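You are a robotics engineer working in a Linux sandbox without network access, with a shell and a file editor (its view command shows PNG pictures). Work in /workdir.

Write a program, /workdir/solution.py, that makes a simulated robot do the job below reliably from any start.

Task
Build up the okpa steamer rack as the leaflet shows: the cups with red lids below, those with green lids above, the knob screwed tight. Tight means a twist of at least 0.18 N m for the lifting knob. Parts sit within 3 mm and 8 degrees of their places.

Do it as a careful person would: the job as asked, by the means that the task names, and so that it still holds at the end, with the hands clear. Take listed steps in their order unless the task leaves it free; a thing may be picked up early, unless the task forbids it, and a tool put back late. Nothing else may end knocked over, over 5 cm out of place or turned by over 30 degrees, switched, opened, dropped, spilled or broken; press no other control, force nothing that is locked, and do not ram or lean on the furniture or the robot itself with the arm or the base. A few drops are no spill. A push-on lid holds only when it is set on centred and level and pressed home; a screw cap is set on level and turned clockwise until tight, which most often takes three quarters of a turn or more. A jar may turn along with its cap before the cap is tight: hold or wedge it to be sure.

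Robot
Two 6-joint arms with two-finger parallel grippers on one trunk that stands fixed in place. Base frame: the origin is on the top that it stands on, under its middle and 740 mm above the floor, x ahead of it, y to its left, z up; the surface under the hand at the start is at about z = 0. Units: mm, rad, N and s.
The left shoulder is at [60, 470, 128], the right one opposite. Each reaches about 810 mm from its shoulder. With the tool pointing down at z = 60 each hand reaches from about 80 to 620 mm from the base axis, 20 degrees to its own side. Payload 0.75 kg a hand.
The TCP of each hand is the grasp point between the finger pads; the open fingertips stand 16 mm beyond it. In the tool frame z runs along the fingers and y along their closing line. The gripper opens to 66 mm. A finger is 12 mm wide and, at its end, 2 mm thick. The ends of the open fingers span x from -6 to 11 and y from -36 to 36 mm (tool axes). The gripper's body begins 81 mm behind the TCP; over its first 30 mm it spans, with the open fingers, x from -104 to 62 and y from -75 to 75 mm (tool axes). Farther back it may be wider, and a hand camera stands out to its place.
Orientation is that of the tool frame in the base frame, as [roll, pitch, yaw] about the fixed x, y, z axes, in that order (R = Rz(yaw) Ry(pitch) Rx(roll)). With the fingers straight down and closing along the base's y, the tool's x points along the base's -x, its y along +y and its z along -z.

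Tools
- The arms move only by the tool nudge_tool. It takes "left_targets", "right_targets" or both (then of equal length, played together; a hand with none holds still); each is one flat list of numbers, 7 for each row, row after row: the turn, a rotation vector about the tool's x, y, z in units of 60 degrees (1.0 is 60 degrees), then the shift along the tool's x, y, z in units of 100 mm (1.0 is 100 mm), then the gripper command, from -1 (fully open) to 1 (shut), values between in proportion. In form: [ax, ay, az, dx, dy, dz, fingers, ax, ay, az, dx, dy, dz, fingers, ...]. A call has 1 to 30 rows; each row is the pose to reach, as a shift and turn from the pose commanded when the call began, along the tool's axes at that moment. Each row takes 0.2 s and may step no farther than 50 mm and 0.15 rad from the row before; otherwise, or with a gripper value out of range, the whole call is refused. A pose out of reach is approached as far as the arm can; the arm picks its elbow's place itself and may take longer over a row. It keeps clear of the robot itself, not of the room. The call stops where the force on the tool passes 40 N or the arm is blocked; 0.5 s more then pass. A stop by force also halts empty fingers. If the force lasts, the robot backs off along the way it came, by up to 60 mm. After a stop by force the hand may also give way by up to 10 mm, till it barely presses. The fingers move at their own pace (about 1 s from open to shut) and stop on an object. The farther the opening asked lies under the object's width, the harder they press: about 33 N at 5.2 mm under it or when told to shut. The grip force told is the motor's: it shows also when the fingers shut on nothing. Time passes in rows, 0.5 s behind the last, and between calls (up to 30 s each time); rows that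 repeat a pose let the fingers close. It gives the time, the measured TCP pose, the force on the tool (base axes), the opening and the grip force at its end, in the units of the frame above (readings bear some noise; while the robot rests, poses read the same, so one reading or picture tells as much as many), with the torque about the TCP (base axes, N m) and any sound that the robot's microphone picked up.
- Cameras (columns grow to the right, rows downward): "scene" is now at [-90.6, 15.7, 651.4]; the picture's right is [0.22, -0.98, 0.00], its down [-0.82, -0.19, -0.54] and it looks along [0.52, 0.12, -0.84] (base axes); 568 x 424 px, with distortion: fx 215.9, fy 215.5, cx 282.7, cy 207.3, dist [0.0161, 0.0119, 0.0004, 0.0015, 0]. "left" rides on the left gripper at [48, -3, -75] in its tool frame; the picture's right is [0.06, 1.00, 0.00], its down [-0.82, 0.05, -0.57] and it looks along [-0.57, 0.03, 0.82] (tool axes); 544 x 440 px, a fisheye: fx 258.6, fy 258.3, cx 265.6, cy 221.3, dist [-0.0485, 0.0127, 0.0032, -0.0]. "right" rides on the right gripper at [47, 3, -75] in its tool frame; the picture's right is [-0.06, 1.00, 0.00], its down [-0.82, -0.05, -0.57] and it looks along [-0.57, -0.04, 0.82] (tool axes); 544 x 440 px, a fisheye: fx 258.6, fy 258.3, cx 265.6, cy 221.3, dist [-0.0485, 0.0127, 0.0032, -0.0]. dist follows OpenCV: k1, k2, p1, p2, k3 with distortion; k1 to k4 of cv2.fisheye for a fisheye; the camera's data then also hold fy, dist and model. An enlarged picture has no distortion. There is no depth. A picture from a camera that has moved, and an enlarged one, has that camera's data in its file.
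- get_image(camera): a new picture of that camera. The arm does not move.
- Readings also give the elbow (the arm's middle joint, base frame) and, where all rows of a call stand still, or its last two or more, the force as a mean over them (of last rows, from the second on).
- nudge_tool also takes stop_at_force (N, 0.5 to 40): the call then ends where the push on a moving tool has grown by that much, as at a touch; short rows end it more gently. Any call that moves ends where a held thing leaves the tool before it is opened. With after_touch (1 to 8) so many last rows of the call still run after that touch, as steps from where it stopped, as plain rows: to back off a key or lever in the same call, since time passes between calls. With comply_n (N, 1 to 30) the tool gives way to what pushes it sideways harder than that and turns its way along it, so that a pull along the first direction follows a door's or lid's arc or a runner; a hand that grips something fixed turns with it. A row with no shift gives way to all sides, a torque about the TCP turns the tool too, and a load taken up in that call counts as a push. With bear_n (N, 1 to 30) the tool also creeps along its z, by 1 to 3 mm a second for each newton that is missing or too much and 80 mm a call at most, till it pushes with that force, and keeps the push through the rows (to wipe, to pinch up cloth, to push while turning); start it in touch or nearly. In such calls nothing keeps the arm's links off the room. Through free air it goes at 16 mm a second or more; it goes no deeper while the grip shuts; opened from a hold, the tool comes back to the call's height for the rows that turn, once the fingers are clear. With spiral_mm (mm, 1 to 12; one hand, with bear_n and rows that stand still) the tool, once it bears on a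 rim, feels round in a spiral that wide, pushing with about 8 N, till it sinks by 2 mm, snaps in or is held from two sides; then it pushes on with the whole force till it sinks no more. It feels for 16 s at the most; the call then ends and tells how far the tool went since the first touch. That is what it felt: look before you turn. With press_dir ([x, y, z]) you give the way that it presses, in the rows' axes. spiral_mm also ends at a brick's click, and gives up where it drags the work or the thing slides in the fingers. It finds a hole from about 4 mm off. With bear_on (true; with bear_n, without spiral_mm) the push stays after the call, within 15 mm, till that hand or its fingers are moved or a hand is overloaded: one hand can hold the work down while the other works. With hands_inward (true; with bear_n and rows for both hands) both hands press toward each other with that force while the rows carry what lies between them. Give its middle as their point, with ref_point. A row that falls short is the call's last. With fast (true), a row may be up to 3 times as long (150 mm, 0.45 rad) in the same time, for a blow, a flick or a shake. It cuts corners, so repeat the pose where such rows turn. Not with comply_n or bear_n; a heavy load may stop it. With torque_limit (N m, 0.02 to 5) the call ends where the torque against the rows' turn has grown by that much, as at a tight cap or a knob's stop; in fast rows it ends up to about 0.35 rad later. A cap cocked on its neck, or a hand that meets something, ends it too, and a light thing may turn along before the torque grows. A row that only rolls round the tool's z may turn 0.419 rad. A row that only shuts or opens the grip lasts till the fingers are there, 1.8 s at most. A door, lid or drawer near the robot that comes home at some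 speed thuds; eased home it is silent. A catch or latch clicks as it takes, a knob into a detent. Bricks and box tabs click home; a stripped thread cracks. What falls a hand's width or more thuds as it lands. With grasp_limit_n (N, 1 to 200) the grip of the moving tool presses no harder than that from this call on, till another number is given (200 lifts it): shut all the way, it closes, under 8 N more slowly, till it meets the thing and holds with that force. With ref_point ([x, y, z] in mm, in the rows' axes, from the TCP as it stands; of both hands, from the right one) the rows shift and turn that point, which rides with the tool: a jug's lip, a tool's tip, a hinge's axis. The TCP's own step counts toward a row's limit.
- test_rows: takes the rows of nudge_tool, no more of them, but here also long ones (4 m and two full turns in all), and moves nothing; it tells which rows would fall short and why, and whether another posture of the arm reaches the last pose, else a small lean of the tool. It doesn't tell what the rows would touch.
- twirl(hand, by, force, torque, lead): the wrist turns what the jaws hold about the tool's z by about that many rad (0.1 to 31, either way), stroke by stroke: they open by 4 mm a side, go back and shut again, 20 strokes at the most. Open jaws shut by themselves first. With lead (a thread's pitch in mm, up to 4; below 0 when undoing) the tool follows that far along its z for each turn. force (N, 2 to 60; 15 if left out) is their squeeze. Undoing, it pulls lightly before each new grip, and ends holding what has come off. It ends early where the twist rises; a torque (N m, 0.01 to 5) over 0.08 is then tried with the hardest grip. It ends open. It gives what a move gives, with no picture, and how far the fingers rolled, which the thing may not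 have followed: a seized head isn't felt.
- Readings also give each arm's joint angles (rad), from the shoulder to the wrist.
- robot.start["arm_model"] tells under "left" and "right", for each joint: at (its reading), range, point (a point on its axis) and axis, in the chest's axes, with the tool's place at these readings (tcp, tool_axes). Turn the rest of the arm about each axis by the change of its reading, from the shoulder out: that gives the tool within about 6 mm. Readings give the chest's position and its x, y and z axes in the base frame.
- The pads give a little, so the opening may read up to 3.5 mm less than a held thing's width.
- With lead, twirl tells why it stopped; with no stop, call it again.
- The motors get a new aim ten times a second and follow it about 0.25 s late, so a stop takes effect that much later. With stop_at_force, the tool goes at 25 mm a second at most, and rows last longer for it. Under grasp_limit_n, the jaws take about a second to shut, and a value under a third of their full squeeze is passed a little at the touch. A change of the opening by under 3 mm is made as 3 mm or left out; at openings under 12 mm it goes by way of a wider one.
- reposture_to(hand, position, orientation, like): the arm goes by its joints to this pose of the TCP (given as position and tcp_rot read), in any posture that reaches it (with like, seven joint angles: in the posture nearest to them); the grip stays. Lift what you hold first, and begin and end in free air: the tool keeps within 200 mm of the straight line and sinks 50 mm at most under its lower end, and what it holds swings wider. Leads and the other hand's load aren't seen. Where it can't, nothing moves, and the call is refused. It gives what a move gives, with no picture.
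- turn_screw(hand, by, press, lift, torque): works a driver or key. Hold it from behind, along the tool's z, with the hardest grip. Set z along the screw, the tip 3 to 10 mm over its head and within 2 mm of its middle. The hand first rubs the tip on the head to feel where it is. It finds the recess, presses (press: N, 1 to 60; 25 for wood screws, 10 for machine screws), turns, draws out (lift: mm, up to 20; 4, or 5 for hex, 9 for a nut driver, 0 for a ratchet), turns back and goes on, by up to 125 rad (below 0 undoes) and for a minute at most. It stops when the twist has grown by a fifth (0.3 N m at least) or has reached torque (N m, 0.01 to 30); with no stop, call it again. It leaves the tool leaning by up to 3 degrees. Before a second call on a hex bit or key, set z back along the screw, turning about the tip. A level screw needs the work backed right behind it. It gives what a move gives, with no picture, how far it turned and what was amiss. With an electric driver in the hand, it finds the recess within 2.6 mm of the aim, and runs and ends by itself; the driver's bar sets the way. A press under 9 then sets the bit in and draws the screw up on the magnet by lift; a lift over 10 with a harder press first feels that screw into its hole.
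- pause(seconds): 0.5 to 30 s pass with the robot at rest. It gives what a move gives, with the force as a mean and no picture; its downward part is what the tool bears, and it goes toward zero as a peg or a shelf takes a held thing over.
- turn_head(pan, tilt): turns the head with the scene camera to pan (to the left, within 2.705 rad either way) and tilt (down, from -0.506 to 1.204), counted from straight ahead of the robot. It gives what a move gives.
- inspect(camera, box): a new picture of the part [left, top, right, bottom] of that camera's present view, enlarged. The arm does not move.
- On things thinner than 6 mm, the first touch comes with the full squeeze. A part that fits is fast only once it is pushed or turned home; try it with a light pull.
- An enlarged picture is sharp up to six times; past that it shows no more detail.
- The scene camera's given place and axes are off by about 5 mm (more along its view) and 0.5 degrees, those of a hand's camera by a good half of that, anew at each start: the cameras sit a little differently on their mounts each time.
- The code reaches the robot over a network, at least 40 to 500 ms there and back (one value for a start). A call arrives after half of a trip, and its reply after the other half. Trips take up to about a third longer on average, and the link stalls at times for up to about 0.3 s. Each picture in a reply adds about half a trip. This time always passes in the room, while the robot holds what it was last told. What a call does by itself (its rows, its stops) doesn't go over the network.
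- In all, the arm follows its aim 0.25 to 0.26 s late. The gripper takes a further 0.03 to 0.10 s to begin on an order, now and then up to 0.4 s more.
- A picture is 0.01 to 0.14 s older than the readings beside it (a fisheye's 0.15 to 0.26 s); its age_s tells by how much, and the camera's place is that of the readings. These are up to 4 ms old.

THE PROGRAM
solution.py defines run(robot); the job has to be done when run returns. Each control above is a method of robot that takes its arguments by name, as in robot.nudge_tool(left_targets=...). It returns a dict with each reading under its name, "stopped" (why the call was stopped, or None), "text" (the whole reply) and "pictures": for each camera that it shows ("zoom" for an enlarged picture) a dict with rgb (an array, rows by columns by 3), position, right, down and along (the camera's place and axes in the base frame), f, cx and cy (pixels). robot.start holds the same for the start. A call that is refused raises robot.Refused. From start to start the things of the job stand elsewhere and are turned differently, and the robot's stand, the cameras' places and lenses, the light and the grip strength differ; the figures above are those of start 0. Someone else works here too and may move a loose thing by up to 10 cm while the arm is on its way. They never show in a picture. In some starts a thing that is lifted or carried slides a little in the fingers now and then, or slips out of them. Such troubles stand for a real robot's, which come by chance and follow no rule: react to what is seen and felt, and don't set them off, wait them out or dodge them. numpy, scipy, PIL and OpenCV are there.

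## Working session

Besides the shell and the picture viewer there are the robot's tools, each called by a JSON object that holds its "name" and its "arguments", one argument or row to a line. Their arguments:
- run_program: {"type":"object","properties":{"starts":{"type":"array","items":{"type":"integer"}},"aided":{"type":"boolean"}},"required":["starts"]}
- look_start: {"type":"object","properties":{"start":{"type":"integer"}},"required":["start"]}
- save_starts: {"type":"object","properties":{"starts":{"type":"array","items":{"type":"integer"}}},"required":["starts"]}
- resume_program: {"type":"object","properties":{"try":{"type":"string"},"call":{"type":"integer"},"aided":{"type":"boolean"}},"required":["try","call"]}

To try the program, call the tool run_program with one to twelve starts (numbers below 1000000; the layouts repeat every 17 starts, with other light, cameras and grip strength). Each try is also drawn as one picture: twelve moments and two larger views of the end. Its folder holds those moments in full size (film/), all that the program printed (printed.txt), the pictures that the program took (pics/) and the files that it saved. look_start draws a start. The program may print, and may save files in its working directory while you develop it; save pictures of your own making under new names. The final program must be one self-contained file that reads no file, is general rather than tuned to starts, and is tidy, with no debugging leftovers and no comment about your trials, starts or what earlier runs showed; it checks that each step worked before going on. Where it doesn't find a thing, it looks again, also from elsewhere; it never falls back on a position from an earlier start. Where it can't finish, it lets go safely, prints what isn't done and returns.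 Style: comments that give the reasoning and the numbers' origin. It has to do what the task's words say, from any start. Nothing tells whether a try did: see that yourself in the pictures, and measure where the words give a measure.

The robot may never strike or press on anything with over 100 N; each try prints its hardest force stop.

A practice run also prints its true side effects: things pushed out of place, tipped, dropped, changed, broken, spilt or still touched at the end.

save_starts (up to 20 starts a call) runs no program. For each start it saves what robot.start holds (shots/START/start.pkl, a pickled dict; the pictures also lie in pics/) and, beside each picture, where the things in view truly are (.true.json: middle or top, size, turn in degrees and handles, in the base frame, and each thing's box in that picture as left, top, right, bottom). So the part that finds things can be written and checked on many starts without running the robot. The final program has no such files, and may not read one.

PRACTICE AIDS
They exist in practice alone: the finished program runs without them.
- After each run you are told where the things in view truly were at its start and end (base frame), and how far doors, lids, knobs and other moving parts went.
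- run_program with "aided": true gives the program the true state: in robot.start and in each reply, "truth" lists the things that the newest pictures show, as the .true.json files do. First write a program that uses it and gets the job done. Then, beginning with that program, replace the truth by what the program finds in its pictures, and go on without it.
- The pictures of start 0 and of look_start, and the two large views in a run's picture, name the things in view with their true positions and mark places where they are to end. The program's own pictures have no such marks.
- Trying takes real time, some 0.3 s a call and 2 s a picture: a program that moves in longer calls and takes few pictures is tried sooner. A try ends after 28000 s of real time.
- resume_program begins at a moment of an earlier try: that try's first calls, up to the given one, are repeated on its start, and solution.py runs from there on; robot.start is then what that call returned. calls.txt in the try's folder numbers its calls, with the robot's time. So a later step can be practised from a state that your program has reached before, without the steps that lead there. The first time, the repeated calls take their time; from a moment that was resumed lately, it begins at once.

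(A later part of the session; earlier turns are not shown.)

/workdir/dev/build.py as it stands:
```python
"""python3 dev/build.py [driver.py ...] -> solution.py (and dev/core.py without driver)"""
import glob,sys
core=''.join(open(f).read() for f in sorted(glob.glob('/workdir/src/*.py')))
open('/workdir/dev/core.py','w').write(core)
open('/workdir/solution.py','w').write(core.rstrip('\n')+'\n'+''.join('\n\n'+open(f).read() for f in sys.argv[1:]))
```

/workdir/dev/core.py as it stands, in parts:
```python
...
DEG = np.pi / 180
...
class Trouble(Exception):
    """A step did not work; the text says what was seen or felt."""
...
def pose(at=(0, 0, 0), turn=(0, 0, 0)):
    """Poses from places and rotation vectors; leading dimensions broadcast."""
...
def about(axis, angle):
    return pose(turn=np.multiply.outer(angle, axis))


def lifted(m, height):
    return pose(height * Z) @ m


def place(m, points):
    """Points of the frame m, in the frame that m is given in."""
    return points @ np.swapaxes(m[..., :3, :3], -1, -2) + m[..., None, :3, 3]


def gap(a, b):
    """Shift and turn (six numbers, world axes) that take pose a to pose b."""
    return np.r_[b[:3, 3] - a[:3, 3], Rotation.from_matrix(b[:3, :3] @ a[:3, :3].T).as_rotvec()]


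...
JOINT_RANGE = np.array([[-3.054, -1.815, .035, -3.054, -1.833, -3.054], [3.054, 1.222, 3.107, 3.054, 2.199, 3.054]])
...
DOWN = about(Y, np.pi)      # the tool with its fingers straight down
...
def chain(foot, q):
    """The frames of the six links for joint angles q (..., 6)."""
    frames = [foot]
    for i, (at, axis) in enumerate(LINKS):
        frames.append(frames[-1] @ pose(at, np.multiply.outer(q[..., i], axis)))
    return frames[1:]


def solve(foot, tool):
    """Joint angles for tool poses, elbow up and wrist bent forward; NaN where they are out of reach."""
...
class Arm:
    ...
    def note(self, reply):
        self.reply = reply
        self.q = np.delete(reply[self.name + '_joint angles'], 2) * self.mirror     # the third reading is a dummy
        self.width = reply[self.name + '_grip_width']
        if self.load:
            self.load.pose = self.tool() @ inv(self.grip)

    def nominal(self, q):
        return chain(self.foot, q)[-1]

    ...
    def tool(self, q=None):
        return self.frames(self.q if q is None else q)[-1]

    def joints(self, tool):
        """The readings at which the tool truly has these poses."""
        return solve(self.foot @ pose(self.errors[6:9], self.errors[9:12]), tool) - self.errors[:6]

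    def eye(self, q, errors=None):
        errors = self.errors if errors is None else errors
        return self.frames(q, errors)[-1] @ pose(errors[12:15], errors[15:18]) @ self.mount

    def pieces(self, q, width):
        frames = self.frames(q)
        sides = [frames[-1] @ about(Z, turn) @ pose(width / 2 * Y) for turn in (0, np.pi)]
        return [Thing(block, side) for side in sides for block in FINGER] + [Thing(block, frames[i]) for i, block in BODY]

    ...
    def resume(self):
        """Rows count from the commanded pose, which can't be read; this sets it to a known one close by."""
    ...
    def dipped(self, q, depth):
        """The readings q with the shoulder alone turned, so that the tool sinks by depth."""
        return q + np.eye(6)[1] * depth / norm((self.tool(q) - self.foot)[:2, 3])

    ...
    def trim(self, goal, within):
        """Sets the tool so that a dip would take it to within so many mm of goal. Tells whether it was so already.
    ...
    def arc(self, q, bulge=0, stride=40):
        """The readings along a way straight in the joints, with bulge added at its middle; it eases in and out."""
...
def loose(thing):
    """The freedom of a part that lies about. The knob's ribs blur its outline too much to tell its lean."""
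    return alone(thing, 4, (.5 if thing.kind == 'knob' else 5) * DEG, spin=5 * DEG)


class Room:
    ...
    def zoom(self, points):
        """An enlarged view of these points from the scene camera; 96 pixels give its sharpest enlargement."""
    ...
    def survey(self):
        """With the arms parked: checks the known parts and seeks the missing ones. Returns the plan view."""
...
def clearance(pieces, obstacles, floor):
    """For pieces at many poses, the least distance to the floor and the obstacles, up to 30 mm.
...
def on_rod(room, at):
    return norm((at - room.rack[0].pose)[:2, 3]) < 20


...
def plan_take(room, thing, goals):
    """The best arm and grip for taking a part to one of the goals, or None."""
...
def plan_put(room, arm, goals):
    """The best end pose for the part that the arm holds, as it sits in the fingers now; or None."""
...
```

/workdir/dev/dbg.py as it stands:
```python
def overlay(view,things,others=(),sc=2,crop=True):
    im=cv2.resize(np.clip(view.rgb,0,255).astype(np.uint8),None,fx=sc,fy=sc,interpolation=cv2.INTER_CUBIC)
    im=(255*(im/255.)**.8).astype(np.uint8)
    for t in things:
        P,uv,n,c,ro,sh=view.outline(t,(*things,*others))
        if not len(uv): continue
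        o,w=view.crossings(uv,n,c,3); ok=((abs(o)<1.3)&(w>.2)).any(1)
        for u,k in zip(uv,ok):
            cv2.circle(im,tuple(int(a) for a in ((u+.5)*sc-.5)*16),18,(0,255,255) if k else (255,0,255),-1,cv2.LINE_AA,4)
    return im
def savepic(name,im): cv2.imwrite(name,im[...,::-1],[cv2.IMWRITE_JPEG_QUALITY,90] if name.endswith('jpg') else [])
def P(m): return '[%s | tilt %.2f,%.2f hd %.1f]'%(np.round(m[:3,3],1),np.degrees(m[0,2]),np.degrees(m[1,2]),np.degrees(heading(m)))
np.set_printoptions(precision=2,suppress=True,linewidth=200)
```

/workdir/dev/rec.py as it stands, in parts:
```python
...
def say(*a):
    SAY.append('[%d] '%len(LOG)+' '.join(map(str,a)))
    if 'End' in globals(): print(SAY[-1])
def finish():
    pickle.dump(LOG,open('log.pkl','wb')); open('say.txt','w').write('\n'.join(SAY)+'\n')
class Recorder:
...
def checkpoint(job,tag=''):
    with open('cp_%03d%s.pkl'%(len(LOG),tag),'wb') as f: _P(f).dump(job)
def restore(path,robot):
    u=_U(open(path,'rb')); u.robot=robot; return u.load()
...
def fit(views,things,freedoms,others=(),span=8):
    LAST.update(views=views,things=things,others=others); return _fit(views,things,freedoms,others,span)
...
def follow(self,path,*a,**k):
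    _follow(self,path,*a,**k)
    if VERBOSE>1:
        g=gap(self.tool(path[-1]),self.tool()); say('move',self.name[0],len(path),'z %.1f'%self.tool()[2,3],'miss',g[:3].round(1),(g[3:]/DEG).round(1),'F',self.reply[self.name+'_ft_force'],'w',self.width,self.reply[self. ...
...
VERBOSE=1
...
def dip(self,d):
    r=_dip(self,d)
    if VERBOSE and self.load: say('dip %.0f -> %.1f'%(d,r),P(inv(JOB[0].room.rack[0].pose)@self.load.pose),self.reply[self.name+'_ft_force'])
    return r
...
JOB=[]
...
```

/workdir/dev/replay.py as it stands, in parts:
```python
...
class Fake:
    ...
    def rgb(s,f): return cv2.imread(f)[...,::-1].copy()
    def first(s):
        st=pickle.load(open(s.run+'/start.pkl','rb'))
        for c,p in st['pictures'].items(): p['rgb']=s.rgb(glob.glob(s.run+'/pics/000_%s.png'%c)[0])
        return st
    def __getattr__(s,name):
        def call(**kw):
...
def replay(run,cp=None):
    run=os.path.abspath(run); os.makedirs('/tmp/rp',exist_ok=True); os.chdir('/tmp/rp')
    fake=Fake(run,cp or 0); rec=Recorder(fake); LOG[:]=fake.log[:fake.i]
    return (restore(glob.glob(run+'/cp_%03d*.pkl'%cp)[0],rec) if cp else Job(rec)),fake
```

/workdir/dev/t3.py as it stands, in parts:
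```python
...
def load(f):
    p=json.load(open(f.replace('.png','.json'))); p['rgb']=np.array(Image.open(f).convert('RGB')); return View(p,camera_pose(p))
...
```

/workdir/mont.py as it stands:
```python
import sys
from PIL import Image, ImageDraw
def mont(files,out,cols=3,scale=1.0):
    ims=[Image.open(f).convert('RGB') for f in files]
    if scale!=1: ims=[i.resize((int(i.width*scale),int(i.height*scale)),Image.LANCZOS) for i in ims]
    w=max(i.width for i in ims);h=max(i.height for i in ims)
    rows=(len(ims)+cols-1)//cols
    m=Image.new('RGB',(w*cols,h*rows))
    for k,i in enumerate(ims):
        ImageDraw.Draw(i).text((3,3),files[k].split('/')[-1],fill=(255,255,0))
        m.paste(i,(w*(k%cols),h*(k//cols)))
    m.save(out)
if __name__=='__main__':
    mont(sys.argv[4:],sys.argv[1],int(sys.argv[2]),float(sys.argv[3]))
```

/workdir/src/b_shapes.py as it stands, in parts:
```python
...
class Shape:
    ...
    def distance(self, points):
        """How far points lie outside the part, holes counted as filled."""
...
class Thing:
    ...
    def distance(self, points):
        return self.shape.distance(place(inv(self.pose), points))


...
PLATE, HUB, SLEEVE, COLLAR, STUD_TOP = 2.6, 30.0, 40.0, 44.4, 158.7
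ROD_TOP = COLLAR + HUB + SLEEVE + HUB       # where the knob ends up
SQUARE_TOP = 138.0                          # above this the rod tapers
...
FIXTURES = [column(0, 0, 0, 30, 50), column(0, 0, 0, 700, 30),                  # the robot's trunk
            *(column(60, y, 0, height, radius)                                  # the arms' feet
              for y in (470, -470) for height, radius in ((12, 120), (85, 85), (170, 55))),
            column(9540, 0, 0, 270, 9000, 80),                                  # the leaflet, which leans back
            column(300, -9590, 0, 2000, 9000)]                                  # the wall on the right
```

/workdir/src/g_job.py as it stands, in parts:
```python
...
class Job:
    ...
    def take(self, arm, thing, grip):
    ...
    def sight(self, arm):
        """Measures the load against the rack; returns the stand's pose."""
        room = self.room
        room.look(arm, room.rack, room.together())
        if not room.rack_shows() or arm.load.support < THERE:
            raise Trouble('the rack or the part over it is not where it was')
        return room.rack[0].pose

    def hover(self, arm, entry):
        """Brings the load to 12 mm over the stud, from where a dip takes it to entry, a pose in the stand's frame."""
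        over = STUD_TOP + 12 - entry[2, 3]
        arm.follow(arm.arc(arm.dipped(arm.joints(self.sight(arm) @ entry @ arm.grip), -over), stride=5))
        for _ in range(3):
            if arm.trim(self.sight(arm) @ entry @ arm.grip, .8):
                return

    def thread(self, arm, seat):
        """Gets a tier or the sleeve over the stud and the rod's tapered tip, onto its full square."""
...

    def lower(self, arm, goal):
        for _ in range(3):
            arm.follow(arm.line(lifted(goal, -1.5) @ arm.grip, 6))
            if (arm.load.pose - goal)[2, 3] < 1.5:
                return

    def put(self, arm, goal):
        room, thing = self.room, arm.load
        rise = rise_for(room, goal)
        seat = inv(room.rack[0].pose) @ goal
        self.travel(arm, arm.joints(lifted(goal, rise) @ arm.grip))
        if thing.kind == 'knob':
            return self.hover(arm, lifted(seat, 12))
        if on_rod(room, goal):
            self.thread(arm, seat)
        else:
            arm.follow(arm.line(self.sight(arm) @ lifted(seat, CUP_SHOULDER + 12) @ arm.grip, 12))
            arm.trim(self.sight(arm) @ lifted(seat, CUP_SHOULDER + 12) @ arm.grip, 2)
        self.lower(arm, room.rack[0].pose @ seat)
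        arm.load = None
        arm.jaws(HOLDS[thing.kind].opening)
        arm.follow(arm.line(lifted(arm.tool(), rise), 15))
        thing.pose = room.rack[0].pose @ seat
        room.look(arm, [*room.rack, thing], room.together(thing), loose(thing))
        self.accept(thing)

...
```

```bash
cd /workdir && python3 - <<'E'
import re
s=open('src/g_job.py').read()
a=s.index('    def hover(self'); b=s.index('    def lower(self')
new='''    def thread(self, arm, seat, narrows, through):
        """Gets the load over the stud, by dips. It must be truest at the height narrows, and get below through."""
        def height():
            return (inv(self.room.rack[0].pose) @ arm.load.pose)[2, 3]

        entry = lifted(seat, narrows - seat[2, 3])
        arm.follow(arm.arc(arm.dipped(arm.joints(self.sight(arm) @ entry @ arm.grip), narrows - STUD_TOP - 17), stride=5))
        arm.dip(7)      # this takes up the shoulder's play, which shakes the other joints loose
        for _ in range(3):
            if arm.trim(self.sight(arm) @ entry @ arm.grip, .8):
                break
        # Where it catches, it is slid about under the dip's light push: 8 mm press with some 12 N.
        for x, y, turn in ((0, 0, 0), (0, 0, 0), (1.5, 0, 3), (-1.5, 0, -3), (0, 1.5, 3), (0, -1.5, -3)):
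            aim = pose((x, y, 0), (0, 0, turn * DEG)) @ entry @ arm.grip
            while height() > through:
                arm.trim(self.room.rack[0].pose @ aim, .8)
                if arm.dip(8) < 2.5:
                    break
            if height() <= through:
                return
            self.sight(arm)
        raise Trouble(f'the {arm.load.kind} does not go onto the rod')

'''
s=s[:a]+new+s[b:]
s=s.replace('''        if thing.kind == 'knob':
            return self.hover(arm, lifted(seat, 12))
        if on_rod(room, goal):
            self.thread(arm, seat)''','''        if thing.kind == 'knob':
            return self.thread(arm, seat, STUD_TOP, STUD_TOP - 3)
        if on_rod(room, goal):
            self.thread(arm, seat, ROD_TOP, SQUARE_TOP - 3)''')
open('src/g_job.py','w').write(s)
E
cat > dev/x7.py <<'E'
def run(robot):
    global VERBOSE
    rec=Recorder(robot); job=restore('/workdir/runs/009_start46/cp_061.pkl',rec); JOB.append(job); room=job.room
    try:
        # self collision map
        rng=np.random.default_rng(0); T=[]
        arm=room.arms[0]; arm.resume()
        while len(T)<150:
            r=rng.uniform(110,260); a=rng.uniform(-1.6,1.2); d=rng.uniform(0,2*np.pi)
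            m=pose((60+r*np.cos(a),470+r*np.sin(a),rng.uniform(40,150)))@about(Z,d)@about(Y,-rng.choice([0,15,30,45,55])*DEG)@DOWN@about(Z,rng.choice([0,np.pi]))
            q=solve(arm.foot,m)
            if not ((q>JOINT_RANGE[0]+.2)&(q<JOINT_RANGE[1]-.2)).all(): continue
            c=clearance(arm.pieces((q-arm.errors[:6])[None],66),FIXTURES,-100)[0]
            if c<0: continue
            s=gap(np.eye(4),inv(arm.nominal(arm.command))@m)
            try: t=rec.test_rows(left_targets=[*s[3:]/(60*DEG),*s[:3]/100,-1])['text']
            except robot.Refused as e: t='REF '+str(e)
            T.append((m,q,t))
        pickle.dump(T,open('T.pkl','wb'))
        room.survey()
        knob=[t for t in room.things if t.kind=='knob'][0]
        goal=room.rack[0].pose@pose(ROD_TOP*Z)
        arm,grip=plan_take(room,knob,[goal])
        job.take(arm,knob,grip); say('width',arm.width)
        goal=plan_put(room,arm,[goal]); checkpoint(job)
        try: job.put(arm,goal)
        except Trouble as e: say('T',e)
        checkpoint(job)
        job.sight(arm); say(P(inv(room.rack[0].pose)@knob.pose))
        for k in range(6):
            r=rec.twirl(hand=arm.name,by=3,force=15,torque=.25,lead=1); arm.note(r); say(r['text'].split('right_position')[0][-500:] if k==0 else '', [l for l in r['text'].split('\n') if not l.startswith(('left_','right_','chest','head'))], r['stopped'])
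            v=room.zoom(knob.skin); fit([v],[knob],[loose(knob)],room.things,12); say('knob',knob.support,P(inv(room.rack[0].pose)@knob.pose),'tool',P(inv(room.rack[0].pose)@arm.tool()))
    except Trouble as e: say('TROUBLE',e); print(e)
    finally: finish()
E
python3 dev/build.py dev/dbg.py dev/rec.py dev/x7.py
```

```text
(no output)
```

{"name": "resume_program", "arguments": {
  "try": "009_start46",
  "call": 61,
  "aided": true
}}

```text
start 46: the program ran to its end; ended at 294 s after 195 calls; force stops 0; side effects: none; picture: runs/013_start46/film.png
truly, at the start (base frame, mm): steamer stand middle [271.0, 97.0, 80.0], turned 176.0 degrees; steamer tier middle [396.0, 396.0, 24.0], turned 93.0 degrees; red okpa cup middle [204.0, 465.0, 35.0], turned 103.0 degrees; red okpa cup middle [20.0, -296.0, 26.0], turned 34.0 degrees; red okpa cup middle [66.0, 237.0, 26.0], turned 124.0 degrees; red okpa cup middle [444.0, -90.0, 25.0], turned -176.0 degrees; steamer tier middle [485.0, -333.0, 24.0], turned 95.0 degrees; green okpa cup middle [261.0, -362.0, 35.0], turned 149.0 degrees; green okpa cup middle [238.0, 379.0, 35.0], turned 130.0 degrees; green okpa cup middle [258.0, -261.0, 35.0], turned -175.0 degrees; green okpa cup middle [482.0, -22.0, 26.0], turned -22.0 degrees; spacer sleeve middle [325.0, 266.0, 29.0], turned 6.0 degrees; lifting knob middle [499.0, 116.0, 14.0], turned 27.0 degrees; yellow t-shirt middle [300.0, 644.0, 35.0], its own corners (two of the hem, then the upper outer ends) [[295.0, 563.0, 2.0], [277.0, 639.0, 1.0], [398.0, 661.0, 1.0], [227.0, 583.0, 3.0]], the middle of its top edge [352.0, 736.0, 2.0], 17% lying open; left cup board middle [360.0, 365.0, 5.0], turned -90.0 degrees; right cup board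 middle [355.0, -281.0, 5.0], turned -91.0 degrees
truly, at the end (base frame, mm): steamer stand middle [271.0, 98.0, 80.0], turned 176.0 degrees; steamer tier middle [396.0, 396.0, 24.0], turned 93.0 degrees; red okpa cup middle [204.0, 465.0, 35.0], turned 103.0 degrees; red okpa cup middle [20.0, -296.0, 26.0], turned 34.0 degrees; red okpa cup middle [66.0, 237.0, 26.0], turned 124.0 degrees; red okpa cup middle [444.0, -90.0, 25.0], turned -176.0 degrees; steamer tier middle [485.0, -333.0, 24.0], turned 95.0 degrees; green okpa cup middle [261.0, -362.0, 35.0], turned 149.0 degrees; green okpa cup middle [238.0, 379.0, 35.0], turned 130.0 degrees; green okpa cup middle [258.0, -261.0, 35.0], turned -175.0 degrees; green okpa cup middle [482.0, -22.0, 26.0], turned -22.0 degrees; spacer sleeve middle [325.0, 266.0, 29.0], turned 6.0 degrees; lifting knob middle [271.0, 98.0, 162.0], turned 73.0 degrees; right cup board middle [355.0, -281.0, 5.0], turned -91.0 degrees; left cup board middle [360.0, 365.0, 5.0], turned -90.0 degrees; steamer leaflet middle [647.0, 47.0, 133.0], turned -89.0 degrees
```

```bash
cd /workdir; cat runs/013_start46/say.txt
```

```text
[164] look l drift [-1.9  1.6  0.1] [0.1 0.  0. ] | knob 0.98 by [ 0.   0.4 -0.4] [-0.1  0.2 -0.1]
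[167] look l drift [-2.6  0.8 -1. ] [0. 0. 0.] | knob 0.91 by [ 0.3 -0.1 -0.3] [-0.1  0.1 -0.1]
[172] look l drift [-2.1  0.3 -1.6] [-0.  0.  0.] | load 0.91 by [-0.5 -0.9 -0.2] [0.  0.1 0.1]
[172] width 33.3
[175] look l drift [-0.4 -0.1  2.1] [ 0.1 -0.3 -0.1] | stand 0.90 by [ 0.   0.  -0.1] [0.  0.  0.7] | load 0.79 by [ 1.2  1.2 -4. ] [-0.   0.4  0.1]
[177] dip 7 -> 8.4 [[ -0.9   0.7 164.8] | tilt -0.51,0.85 hd 45.3] [-2.6, 2.8, 0.3]
[179] look l drift [0.2 0.1 2. ] [-0.  -0.2 -0. ] | stand 0.89 by [-0.  -0.  -0.1] [ 0.1 -0.  -0.2] | load 0.79 by [0.6 0.1 0.1] [-0.1  0.2  0.1]
[180] dip 8 -> 5.9 [[  0.2   0.5 158.7] | tilt -0.27,0.26 hd 45.4] [-0.8, 0.5, 2.1]
[181] dip 8 -> 5.5 [[  0.4   0.2 153.1] | tilt 0.13,-0.37 hd 45.4] [-5.4, 8.0, 2.7]
[183] look l drift [0.2 0.4 1.6] [-0.  -0.3 -0. ] | stand 0.89 by [-0.1  0.1 -0.2] [0.  0.  0.2] | load 0.81 by [ 0.3 -0.2 -0.1] [-0.1  0.2  0. ]
[183] [[  0.6   0.3 153.3] | tilt -0.17,-0.36 hd 45.2]
[184] time_s: 171.2
left_position: [270.0, 89.0, 178.8]
left_tcp_rot: [3.135, -0.026, -0.084]
left_ft_force: [-1.1, 2.8, -0.7]
left_mean force: [-1.18, 2.76, -0.61]
left_ft_torque: [0.05, 0.08, -0.03]
left_grip_width: 52.1
left_grip_force: 0.0
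left_joint angles: [1.075, 0.251, 0.0, 1.405, -0.019, 1.466, -2.149]
left_elbow: [123.1, 353.9, 404.0]
 ['time_s: 171.2', 'fingers rolled: 3.002', 'strokes: 4'] None
[185] knob 1.0 [[ -2.6  -0.7 152.1] | tilt -0.26,-1.03 hd 30.4] tool [[ -0.1   0.5 175.4] | tilt -0.65,1.22 hd 0.8]
[186]  ['time_s: 195.4', 'fingers rolled: 3.002', 'strokes: 3'] None
[187] knob 0.0 [[  1.2   1.  154.5] | tilt -0.39,-1.21 hd 39.3] tool [[ -0.6   0.4 174.3] | tilt -0.52,1.24 hd 9.6]
[188]  ['time_s: 220.1', 'fingers rolled: 3.002', 'strokes: 3'] None
[189] knob 0.0 [[  0.7   1.6 154.6] | tilt -0.57,-1.61 hd 48.7] tool [[ -1.    0.6 174.3] | tilt -0.34,1.49 hd 18.9]
[190]  ['time_s: 245.4', 'fingers rolled: 3.002', 'strokes: 3'] None
[191] knob 1.0 [[ -3.4   0.6 151.1] | tilt -0.58,-1.89 hd 57.3] tool [[ -1.5   0.5 173.9] | tilt -0.30,1.65 hd 27.6]
[192]  ['time_s: 262.9', 'fingers rolled: 3.002', 'strokes: 2'] None
[193] knob 0.94381744 [[ -4.3   0.4 151.9] | tilt -0.47,-1.03 hd 5.6] tool [[ -1.5   0.5 173.9] | tilt -0.30,1.65 hd -24.0]
[194]  ['time_s: 294.3', 'fingers rolled: 3.002', 'strokes: 3'] None
[195] knob 0.94685465 [[ -4.1   0.2 151.4] | tilt -0.26,-2.18 hd 74.6] tool [[ -1.    1.5 172.4] | tilt -0.46,1.68 hd 44.7]
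```

View /workdir/runs/013_start46/film.png

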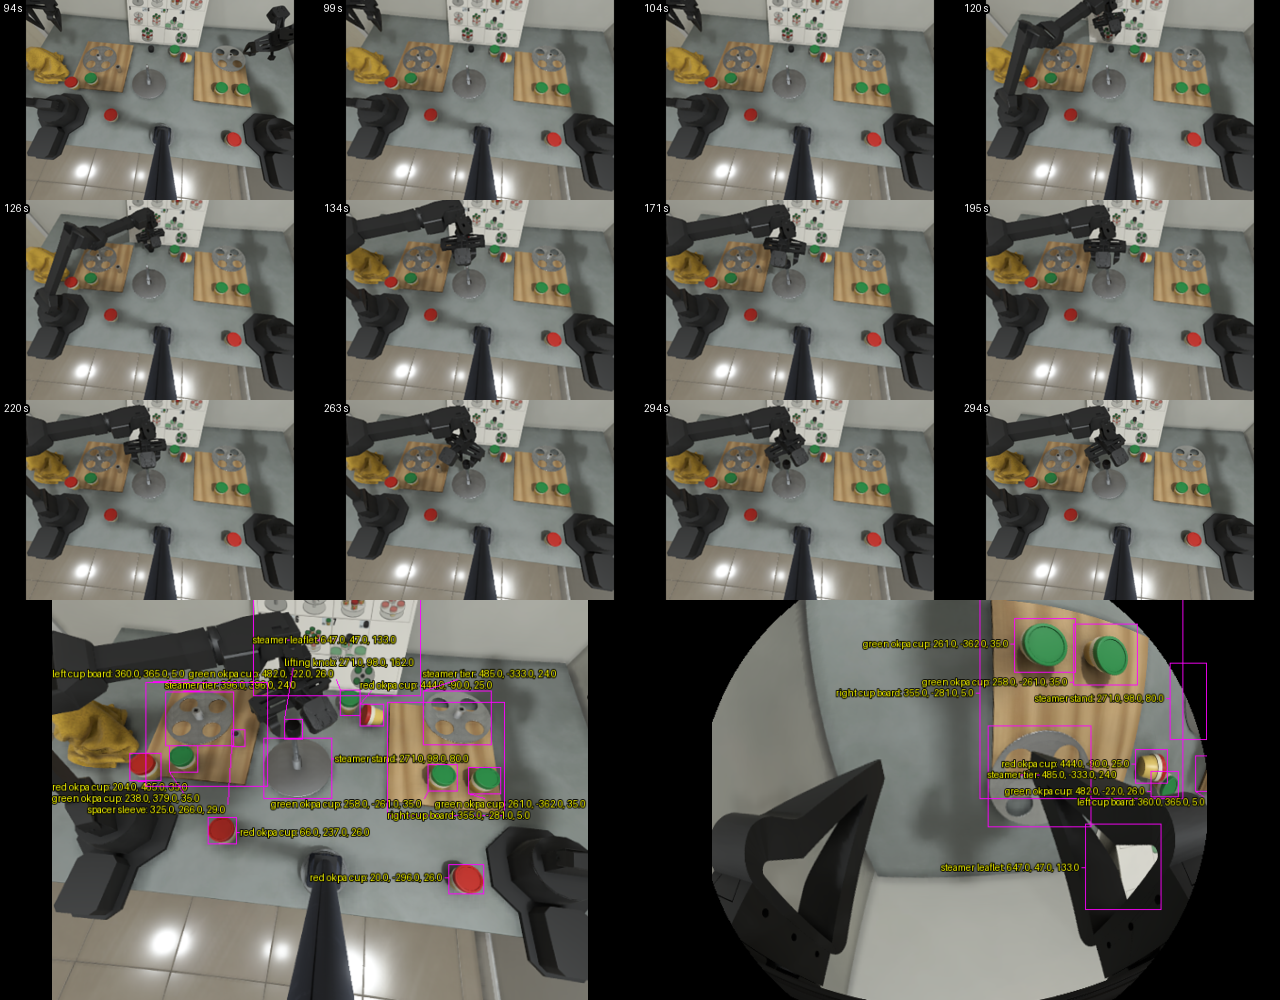

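```bash
cd /workdir/runs/013_start46 && ls; ls pics | tail -30; cat printed.txt | tail; python3 ../../mont.py /tmp/m.png 3 .6 $(ls pics/*zoom.png | tail -9)
```

```text
T.pkl
calls.txt
cp_172.pkl
cp_181.pkl
film
film.png
log.pkl
look_164.jpg
look_167.jpg
look_172.jpg
look_175.jpg
look_179.jpg
look_183.jpg
pics
printed.txt
say.txt
solution.py
start.pkl
247_zoom.json
247_zoom.png
252_left.json
252_left.png
253_zoom.json
253_zoom.png
255_left.json
255_left.png
256_zoom.json
256_zoom.png
260_left.json
260_left.png
261_zoom.json
261_zoom.png
264_left.json
264_left.png
265_zoom.json
265_zoom.png
268_zoom.json
268_zoom.png
271_zoom.json
271_zoom.png
274_zoom.json
274_zoom.png
277_zoom.json
277_zoom.png
280_zoom.json
280_zoom.png
283_zoom.json
283_zoom.png
```

View /tmp/m.png

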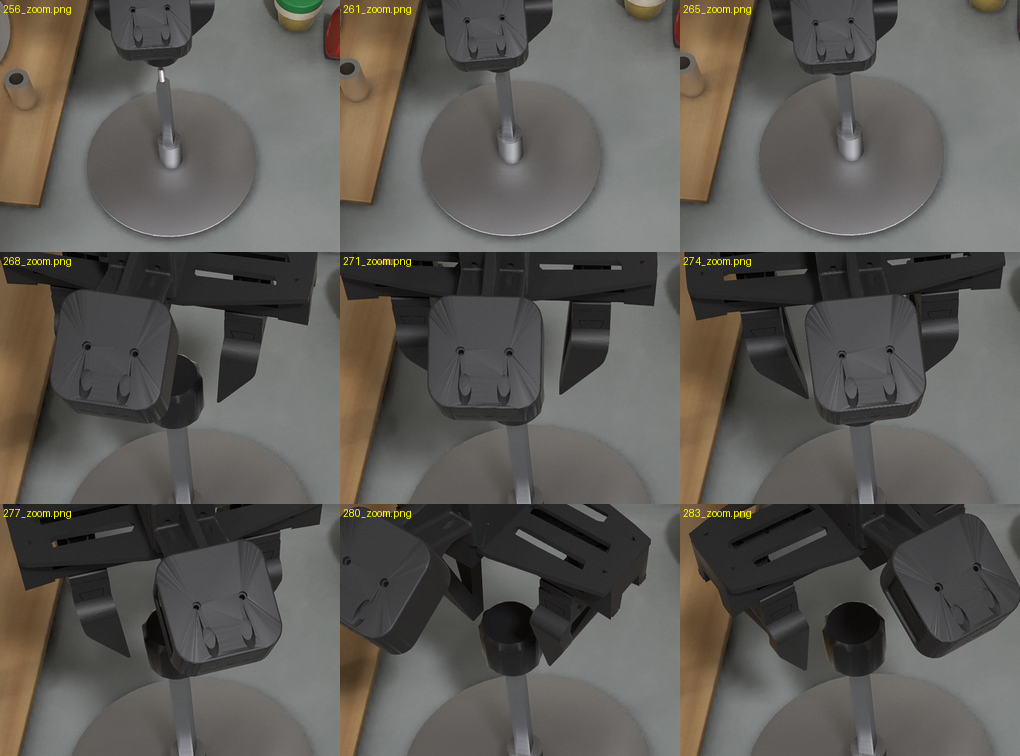

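```bash
cd /workdir && python3 - <<'E'
import pickle
L=pickle.load(open('runs/013_start46/log.pkl','rb'))
for i,(n,k,r) in enumerate(L):
    if i>170:
        t=[(x['centre'],x['yaw'],x['tilt'],x['foot_top_z']) for x in r.get('truth') or [] if 'knob' in x['name']]
        print(i+1,n,t,r['left_position'],r['left_ft_force'],r['left_ft_torque'],r['left_grip_width'],r['left_joint angles'][-1], r.get('sound'))
print(L[183][2]['text'])
import numpy as np
T=pickle.load(open('runs/013_start46/T.pkl','rb'))
import collections
print(collections.Counter(t.split('\n')[0][:60] if 'body' not in t else 'body' for m,q,t in T).most_common(8))
print([t for m,q,t in T if 'body' in t][:2])
E
```

```text
Traceback (most recent call last):
  File "<stdin>", line 6, in <module>
KeyError: 'left_position'
```

```bash
cd /workdir && python3 - <<'E'
import pickle
L=pickle.load(open('runs/013_start46/log.pkl','rb'))
for i,(n,k,r) in enumerate(L):
    if i>170:
        t=[(x['centre'],x['yaw'],x['tilt'],x['foot_top_z']) for x in r.get('truth') or [] if 'knob' in x['name']]
        print(i+1,n,t,*[r.get('left_'+a,'') for a in('position','ft_force','ft_torque','grip_width')],r.get('left_joint angles',[''])[-1])
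print(L[183][2]['text'][-400:])
import numpy as np
T=pickle.load(open('runs/013_start46/T.pkl','rb'))
import collections
print(collections.Counter(t.split('\n')[0][:60] if 'body' not in t else 'body' for m,q,t in T).most_common(8))
print([t for m,q,t in T if 'body' in t][:2])
E
```

```text
172 inspect [([499.0, 116.0, 96.0], 27.0, 0, [82.0, 110.0])]     
173 nudge_tool [([273.0, 95.0, 194.0], 11.0, 0, [180.0, 208.0])] [270.6, 87.5, 206.0] [4.8, -9.7, 2.2] [0.22, 0.11, -0.01] 33.3 -1.906
174 get_image [([273.0, 95.0, 194.0], 11.0, 0, [180.0, 208.0])]     
175 inspect [([273.0, 95.0, 194.0], 11.0, 0, [180.0, 208.0])]     
176 nudge_tool [([270.0, 98.0, 185.0], 12.0, 2, [171.0, 200.0])] [267.6, 90.2, 197.4] [4.0, -9.3, 3.2] [0.25, 0.07, -0.03] 33.3 -1.899
177 nudge_tool [([271.0, 97.0, 176.0], 12.0, 1, [162.0, 191.0])] [268.1, 89.5, 188.4] [-2.6, 2.8, 0.3] [-0.12, -0.05, -0.01] 33.3 -1.894
178 get_image [([271.0, 97.0, 176.0], 12.0, 1, [162.0, 191.0])]     
179 inspect [([271.0, 97.0, 176.0], 12.0, 1, [162.0, 191.0])]     
180 nudge_tool [([271.0, 97.0, 170.0], 12.0, 0, [156.0, 184.0])] [268.8, 89.0, 181.6] [-0.8, 0.5, 2.1] [0.17, 0.13, -0.04] 33.3 -1.895
181 nudge_tool [([271.0, 97.0, 165.0], 12.0, 0, [151.0, 179.0])] [269.3, 88.9, 176.3] [-5.4, 8.0, 2.7] [-0.51, -0.28, 0.02] 33.3 -1.895
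182 get_image [([271.0, 97.0, 165.0], 12.0, 0, [151.0, 179.0])]     
183 inspect [([271.0, 97.0, 165.0], 12.0, 0, [151.0, 179.0])]     
184 twirl [([271.0, 97.0, 164.0], -158.0, 0, [150.0, 178.0])] [270.0, 89.0, 178.8] [-1.1, 2.8, -0.7] [0.05, 0.08, -0.03] 52.1 -2.149
185 inspect [([271.0, 97.0, 164.0], -158.0, 0, [150.0, 178.0])]     
186 twirl [([271.0, 97.0, 164.0], 32.0, 0, [150.0, 178.0])] [269.7, 89.3, 178.0] [1.3, -2.7, 1.9] [0.06, 0.08, 0.02] 54.1 -1.993
187 inspect [([271.0, 97.0, 164.0], 32.0, 0, [150.0, 178.0])]     
188 twirl [([271.0, 97.0, 164.0], -137.0, 0, [150.0, 178.0])] [269.4, 89.5, 177.7] [1.5, -0.6, 1.1] [-0.13, 0.01, 0.01] 53.8 -1.826
189 inspect [([271.0, 97.0, 164.0], -137.0, 0, [150.0, 178.0])]     
190 twirl [([271.0, 98.0, 163.0], 53.0, 0, [149.0, 177.0])] [269.1, 89.3, 177.1] [0.9, 1.0, -0.1] [-0.03, 0.01, 0.03] 53.5 -1.672
191 inspect [([271.0, 98.0, 163.0], 53.0, 0, [149.0, 177.0])]     
192 twirl [([271.0, 98.0, 163.0], -117.0, 0, [149.0, 177.0])] [269.2, 89.2, 176.8] [-0.4, 2.1, -1.2] [-0.11, -0.03, 0.01] 53.5 -2.574
193 inspect [([271.0, 98.0, 163.0], -117.0, 0, [149.0, 177.0])]     
194 twirl [([271.0, 98.0, 162.0], 73.0, 0, [148.0, 176.0])] [269.4, 90.1, 175.5] [-2.8, 4.6, -3.2] [-0.24, -0.1, 0.02] 66.0 -1.377
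195 inspect [([271.0, 98.0, 162.0], 73.0, 0, [148.0, 176.0])]     
0.4, -0.2]
right_mean force: [-0.35, -0.3, -0.18]
right_ft_torque: [0.01, -0.05, -0.03]
right_grip_width: 66.0
right_grip_force: 0.1
right_joint angles: [-0.023, -0.274, 0.0, 1.742, 0.009, 1.686, 0.033]
right_elbow: [35.9, -469.0, 432.9]
chest position: [-0.1, -0.0, 128.1]
chest axes: [[1.0, 0.0, 0.0], [0.0, 1.0, 0.0], [0.0, 0.0, 1.0]]
head pan, tilt: [0.105, 1.14]
fingers rolled: 3.002
strokes: 4
[('every row is in reach', 130), ('body', 10), ('left hand would fall short: row 1 (row 1: joint 6 at its end', 10)]
["left hand would fall short: row 1 (row 1: the arm would meet the robot's body; short by 125.0 mm and 0.698 rad; another posture of the arm reaches the last pose)", "left hand would fall short: row 1 (row 1: the arm would meet the robot's body; short by 10.0 mm and 0.052 rad; no clear posture reaches the last pose from here; it does with the tool turned by [-0.087, 0.122, -0.209] rad about the base axes)"]
```

```bash
cd /workdir && cat > dev/t20.py <<'E'
from replay import *
job,fake=replay('runs/013_start46',172)
T=pickle.load(open('/workdir/runs/013_start46/T.pkl','rb')); arm=job.room.arms[0]; arm.errors[:]=0
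L=pickle.load(open('/workdir/runs/012_start46/log.pkl','rb'))
q=np.delete(L[-1][2]['left_joint angles'],2)*arm.mirror
T.append((arm.nominal(q),q,'body LAST'))
R=[]
for m,q,t in T:
    if 'joint 6' in t: continue
    ps=arm.pieces(q[None],66)
    d=[min(f.distance(place(p.pose[0],p.shape.skin)).min() for f in FIXTURES[2:5]) for p in ps]
    up=chain(arm.foot,q)
    # distance of the hand pieces to the upper arm's segment
    a,b=up[1][:3,3],up[2][:3,3]
    pts=np.vstack([place(p.pose[0],p.shape.skin) for p in ps[:4]+ps[6:]]); s=np.clip((pts-a)@(b-a)/norm(b-a)**2,0,1); du=norm(pts-a-s[:,None]*(b-a),axis=1).min()
    R.append((min(d[:4]+d[6:]),du,np.round(d).astype(int),q.round(2),t[t.find('body'):][:70] if 'body' in t else ''))
for r in sorted(R,key=lambda r:r[0])[:45]: print('%.0f %.0f'%r[:2],*r[2:])
print([ (round(r[0]),round(r[1]),r[3],r[4]) for r in sorted(R,key=lambda r:r[0])[45:] if r[4]])
E
PYTHONPATH=dev python3 dev/t20.py
```

```text
Traceback (most recent call last):
  File "/workdir/dev/t20.py", line 1, in <module>
    from replay import *
  File "/workdir/dev/replay.py", line 4, in <module>
    exec(open('/workdir/dev/core.py').read()); exec(open('/workdir/dev/dbg.py').read()); exec(open('/workdir/dev/rec.py').read())
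    ~~~~^^^^^^^^^^^^^^^^^^^^^^^^^^^^^^^^^^^^^
  File "<string>", line 17, in <module>
ModuleNotFoundError: No module named 'cv2'
```

```bash
cd /workdir && echo $PYTHONPATH; python3 dev/t20.py
```

```text
  File "/workdir/dev/t20.py", line 2, in <module>
    job,fake=replay('runs/013_start46',172)
             ~~~~~~^^^^^^^^^^^^^^^^^^^^^^^^
  File "/workdir/dev/replay.py", line 28, in replay
    fake=Fake(run,cp or 0); rec=Recorder(fake); LOG[:]=fake.log[:fake.i]
  File "/workdir/dev/replay.py", line 13, in __init__
    for c in r['pictures']: s.byc[i,c]=s.files[k]; k+=1
                                       ~~~~~~~^^^
IndexError: list index out of range
```

```bash
cd /workdir && ls runs/013_start46/pics | head -8; ls runs/013_start46/pics/*.png | wc -l; python3 - <<'E'
s=open('dev/replay.py').read()
s=s.replace("        k=3\n","        k=len(s.files)-sum(len(r['pictures']) for n,kw,r in s.log)\n")
s=s.replace("for c,p in st['pictures'].items(): p['rgb']=s.rgb(glob.glob(s.run+'/pics/000_%s.png'%c)[0])","for c,p in st['pictures'].items():\n            f=glob.glob(s.run+'/pics/000_%s.png'%c)\n            if f: p['rgb']=s.rgb(f[0])")
open('dev/replay.py','w').write(s)
E
python3 dev/t20.py
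```

```text
231_zoom.json
231_zoom.png
232_zoom.json
232_zoom.png
233_zoom.json
233_zoom.png
234_zoom.json
234_zoom.png
27
-4 57 [  2  -4  58  85  44 122  46   6  65  53] [-0.24 -0.74  2.61  0.22  1.42 -2.18] 
-2 64 [ 87  87  28  15  43 106  36  -2  78  40] [ 0.09 -0.78  2.68  0.54  1.31  1.36] 
-0 63 [  6   0  72  89  41 133  51  24  49  92] [-0.54 -0.85  2.58  0.27  1.41 -1.63] 
1 65 [64 88  5  1 50 92 56 10 59 66] [-0.73 -0.42  2.69 -0.49  1.2   2.34] body; short by 65.0 mm and 0.524 rad; no clear posture reaches the las
1 56 [27 25 25 23 42 58 24 32  1 78] [ 0.12 -0.83  2.85 -0.01  0.86  0.04] body; short by 3.0 mm and 0.0 rad; no clear posture reaches the last p
1 65 [  1   5  69  82  57 108  55   8  62  57] [-0.7  -0.27  2.61  0.5   1.45 -2.64] body; short by 27.0 mm and 0.209 rad; no clear posture reaches the las
3 92 [96 95 40 24 65 81 49  3 48 88] [ 0.98 -0.1   2.73 -0.96  1.2   2.63] body; short by 10.0 mm and 0.052 rad; no clear posture reaches the las
9 73 [ 81  91  20  22  44 101  52   9  60  88] [ 0.73 -0.64  2.67 -0.29  1.07  1.49] body; short by 7.0 mm and 0.017 rad; no clear posture reaches the last
10 79 [ 14  10  79  98  42 150  73  40  85  75] [ 0.46 -0.8   2.51 -0.    1.43 -1.8 ] 
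11 76 [ 11  24  52  87  59 141  78  48  64 108] [ 0.94 -0.24  2.46 -0.29  1.66 -0.33] 
11 70 [ 55  52  87  91  45  91  65  58 118  11] [-0.81 -0.56  2.7  -0.2   0.79 -2.43] 
12 82 [ 12  39  45  84  61 149  90  69  67 122] [ 0.81 -0.2   2.42 -0.21  1.69 -0.24] 
12 97 [ 48  83  12  43  54 145  82  69  53 136] [-0.79 -0.34  2.45  0.15  1.53  0.26] 
12 71 [73 82 16 12 44 86 44 14 96 34] [ 0.9  -0.62  2.73  0.29  0.93  1.89] 
13 72 [ 19  13  80  90  42 126  46  15  43 100] [-0.88 -0.83  2.61  0.26  1.3  -1.34] 
13 78 [ 87  86  43  30  41 102  36  13  36  92] [ 0.87 -0.86  2.7  -0.54  1.19  1.45] 
16 77 [ 20  32  80 101  45 116  63  16  81  93] [ 0.98 -0.55  2.6  -0.26  1.21 -1.05] body; short by 25.0 mm and 0.209 rad; no clear posture reaches the las
17 74 [ 34  42  25  29  41 127  49  41  17 110] [-1.15 -0.83  2.6   0.    1.37  0.15] 
17 109 [ 17  57  69 101  67 160 118  87  94 126] [ 1.53  0.04  2.34 -0.3   1.68 -0.25] 
19 82 [ 19  19  47  53  44  96  47  40  26 103] [-0.39 -0.6   2.69 -0.    1.06 -0.47] 
19 77 [90 80 72 49 44 62 19 23 20 74] [ 0.13 -1.1   2.87 -0.99  1.29  1.63] 
19 86 [106 105  67  46  42  90  43  19  49  94] [ 1.85 -0.81  2.74 -0.84  1.23  1.73] 
20 88 [ 79 102  25  20  48 108  71  29 105  70] [ 0.38 -0.47  2.63  0.    0.98  2.07] body; short by 12.0 mm and 0.07 rad; no clear posture reaches the last
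21 76 [133 129 116 112  44  81  65  92 140  21] [-0.25 -0.74  2.76  0.74  0.53  2.1 ] 
21 112 [113 112  60  56  59  65  56  29 110  21] [-2.22 -0.24  2.79  1.22  0.82  0.84] body; short by 125.0 mm and 0.698 rad; another posture of the arm reac
21 92 [ 84 108  21  35  58 142  84  41 103  82] [ 0.61 -0.26  2.46 -0.41  1.57  2.68] body LAST
21 82 [ 84 107  25  34  46 119  68  21  87  97] [ 0.67 -0.53  2.59  0.26  1.19  1.08] body; short by 29.0 mm and 0.052 rad; no clear posture reaches the las
22 90 [ 87  82  46  39  41 123  48  41  22 111] [ 0.34 -0.99  2.65 -0.47  1.24  1.14] 
22 94 [93 92 45 34 51 71 51 22 52 99] [-0.77 -0.41  2.77 -0.75  0.79  1.86] 
22 86 [51 39 98 94 45 49 22 31 31 75] [-0.14 -0.59  2.87  1.02  0.94 -1.98] 
24 117 [ 24  45  33  63  64 139  96  78  64 140] [-0.01 -0.12  2.47 -0.08  1.31 -0.12] 
24 88 [ 26  24  81 102  46 112  69  27  75 106] [-1.57 -0.51  2.62  0.    1.04 -1.13] 
25 94 [ 50  39  98  97  49  74  56  25 103  34] [ 0.73 -0.43  2.76 -0.73  0.8  -1.35] 
27 107 [ 65  94  27  32  61 135  91  59 113  57] [ 0.35 -0.19  2.49 -0.28  1.31  2.71] body; short by 3.0 mm and 0.035 rad; no clear posture reaches the last
28 91 [ 39  32 112 119  44 138  70  28  78 117] [-1.83 -0.68  2.54  0.52  1.43 -1.89] 
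30 117 [ 61  57 116 115  59  73  64  30  63 109] [-0.61 -0.24  2.76  1.13  0.89 -2.3 ] 
31 96 [ 91 115  35  31  49 111  85  40  99  89] [ 0.87 -0.43  2.61  0.3   1.03  1.23] 
31 88 [ 40  36 114 114  58 117  81  31  99  76] [ 2.09 -0.26  2.57 -0.72  1.54 -0.63] 
32 95 [ 38  44  96 113  46 128  75  32  89 115] [ 1.03 -0.55  2.56  0.    1.13 -1.18] 
32 91 [104 116  36  32  49 115  81  35 103  83] [-1.12 -0.45  2.6   0.53  1.21  1.02] 
33 91 [ 38  33  94 104  47  98  66  35 112  44] [-0.03 -0.51  2.67 -0.3   0.88 -1.87] 
33 88 [ 62  68  87 100  54 121  95  80 138  33] [-0.24 -0.34  2.56 -0.    0.92 -2.75] 
35 101 [100  87 142 139  44  85  59  55 125  35] [ 1.01 -0.67  2.74 -1.11  1.06 -1.29] 
35 105 [125 123  72  54  55  69  61  35  68  97] [-0.44 -0.31  2.77 -1.16  1.1   2.36] 
36 120 [ 42  65  36  54  63 144 107  88  67 150] [ 0.08 -0.14  2.44  0.05  1.36  0.08] 
[]
```

```bash
cd /workdir && cat >> dev/t20.py <<'E'
print()
import itertools
data=[]
for m,q,t in T:
    if 'joint 6' in t: continue
    ps=arm.pieces(q[None],66); pts=np.vstack([place(p.pose[0],p.shape.skin) for p in ps[:4]+ps[6:]])-(60,470,0)
    data.append((np.hypot(pts[:,0],pts[:,1]),pts[:,2],'body' in t,pts))
for z in range(0,260,20):
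    print(z,'pass',np.sort([r[(zz>z)&(zz<z+20)].min(initial=999) for r,zz,b,p in data if not b])[:4].round(),'fail',np.array([r[(zz>z)&(zz<z+20)].min(initial=999) for r,zz,b,p in data if b]).round())
E
python3 dev/t20.py | tail -13
```

```text
0 pass [999. 999. 999. 999.] fail [999. 999. 999. 999. 999. 999. 999. 999. 999. 999. 999.]
20 pass [121. 154. 159. 167.] fail [131. 999. 999. 999. 999. 134. 999. 999. 139. 999. 999.]
40 pass [118. 122. 126. 126.] fail [128. 120. 999.  99. 999. 126. 999. 115. 126. 999. 999.]
60 pass [107. 108. 112. 117.] fail [129. 111. 114.  92. 114. 116.  87. 112. 113. 107. 999.]
80 pass [73. 78. 84. 95.] fail [114.  88. 101.  84. 107. 103.  81. 111. 108. 102. 102.]
100 pass [67. 72. 75. 79.] fail [127.  90.  89.  69.  97. 104.  74. 106.  58.  92.  99.]
120 pass [61. 69. 71. 72.] fail [125.  94.  87.  65.  94.  87.  70. 114.  56.  88.  96.]
140 pass [51. 55. 66. 69.] fail [114. 131.  66.  65.  77.  84.  63. 115.  84.  71.  90.]
160 pass [46. 46. 54. 63.] fail [111. 130.  64.  65.  76. 125.  66. 118.  79.  70.  95.]
180 pass [34. 36. 44. 47.] fail [109. 133. 103. 111.  76. 124. 108. 107.  74.  70.  97.]
200 pass [24. 34. 35. 44.] fail [110. 137. 101. 112. 120. 123. 108. 110.  68. 115. 116.]
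220 pass [16. 44. 44. 68.] fail [115. 154.  99. 113. 119. 122. 108. 115.  63. 114. 112.]
240 pass [16. 56. 61. 63.] fail [999. 999.  97. 116. 119. 120. 108. 181.  58. 114. 109.]
```

```bash
cd /workdir && python3 mont.py /tmp/m.png 5 .55 $(for i in $(seq 0 16); do echo shots/$i/pics/000_scene.png; done)
```

```text
(no output)
```

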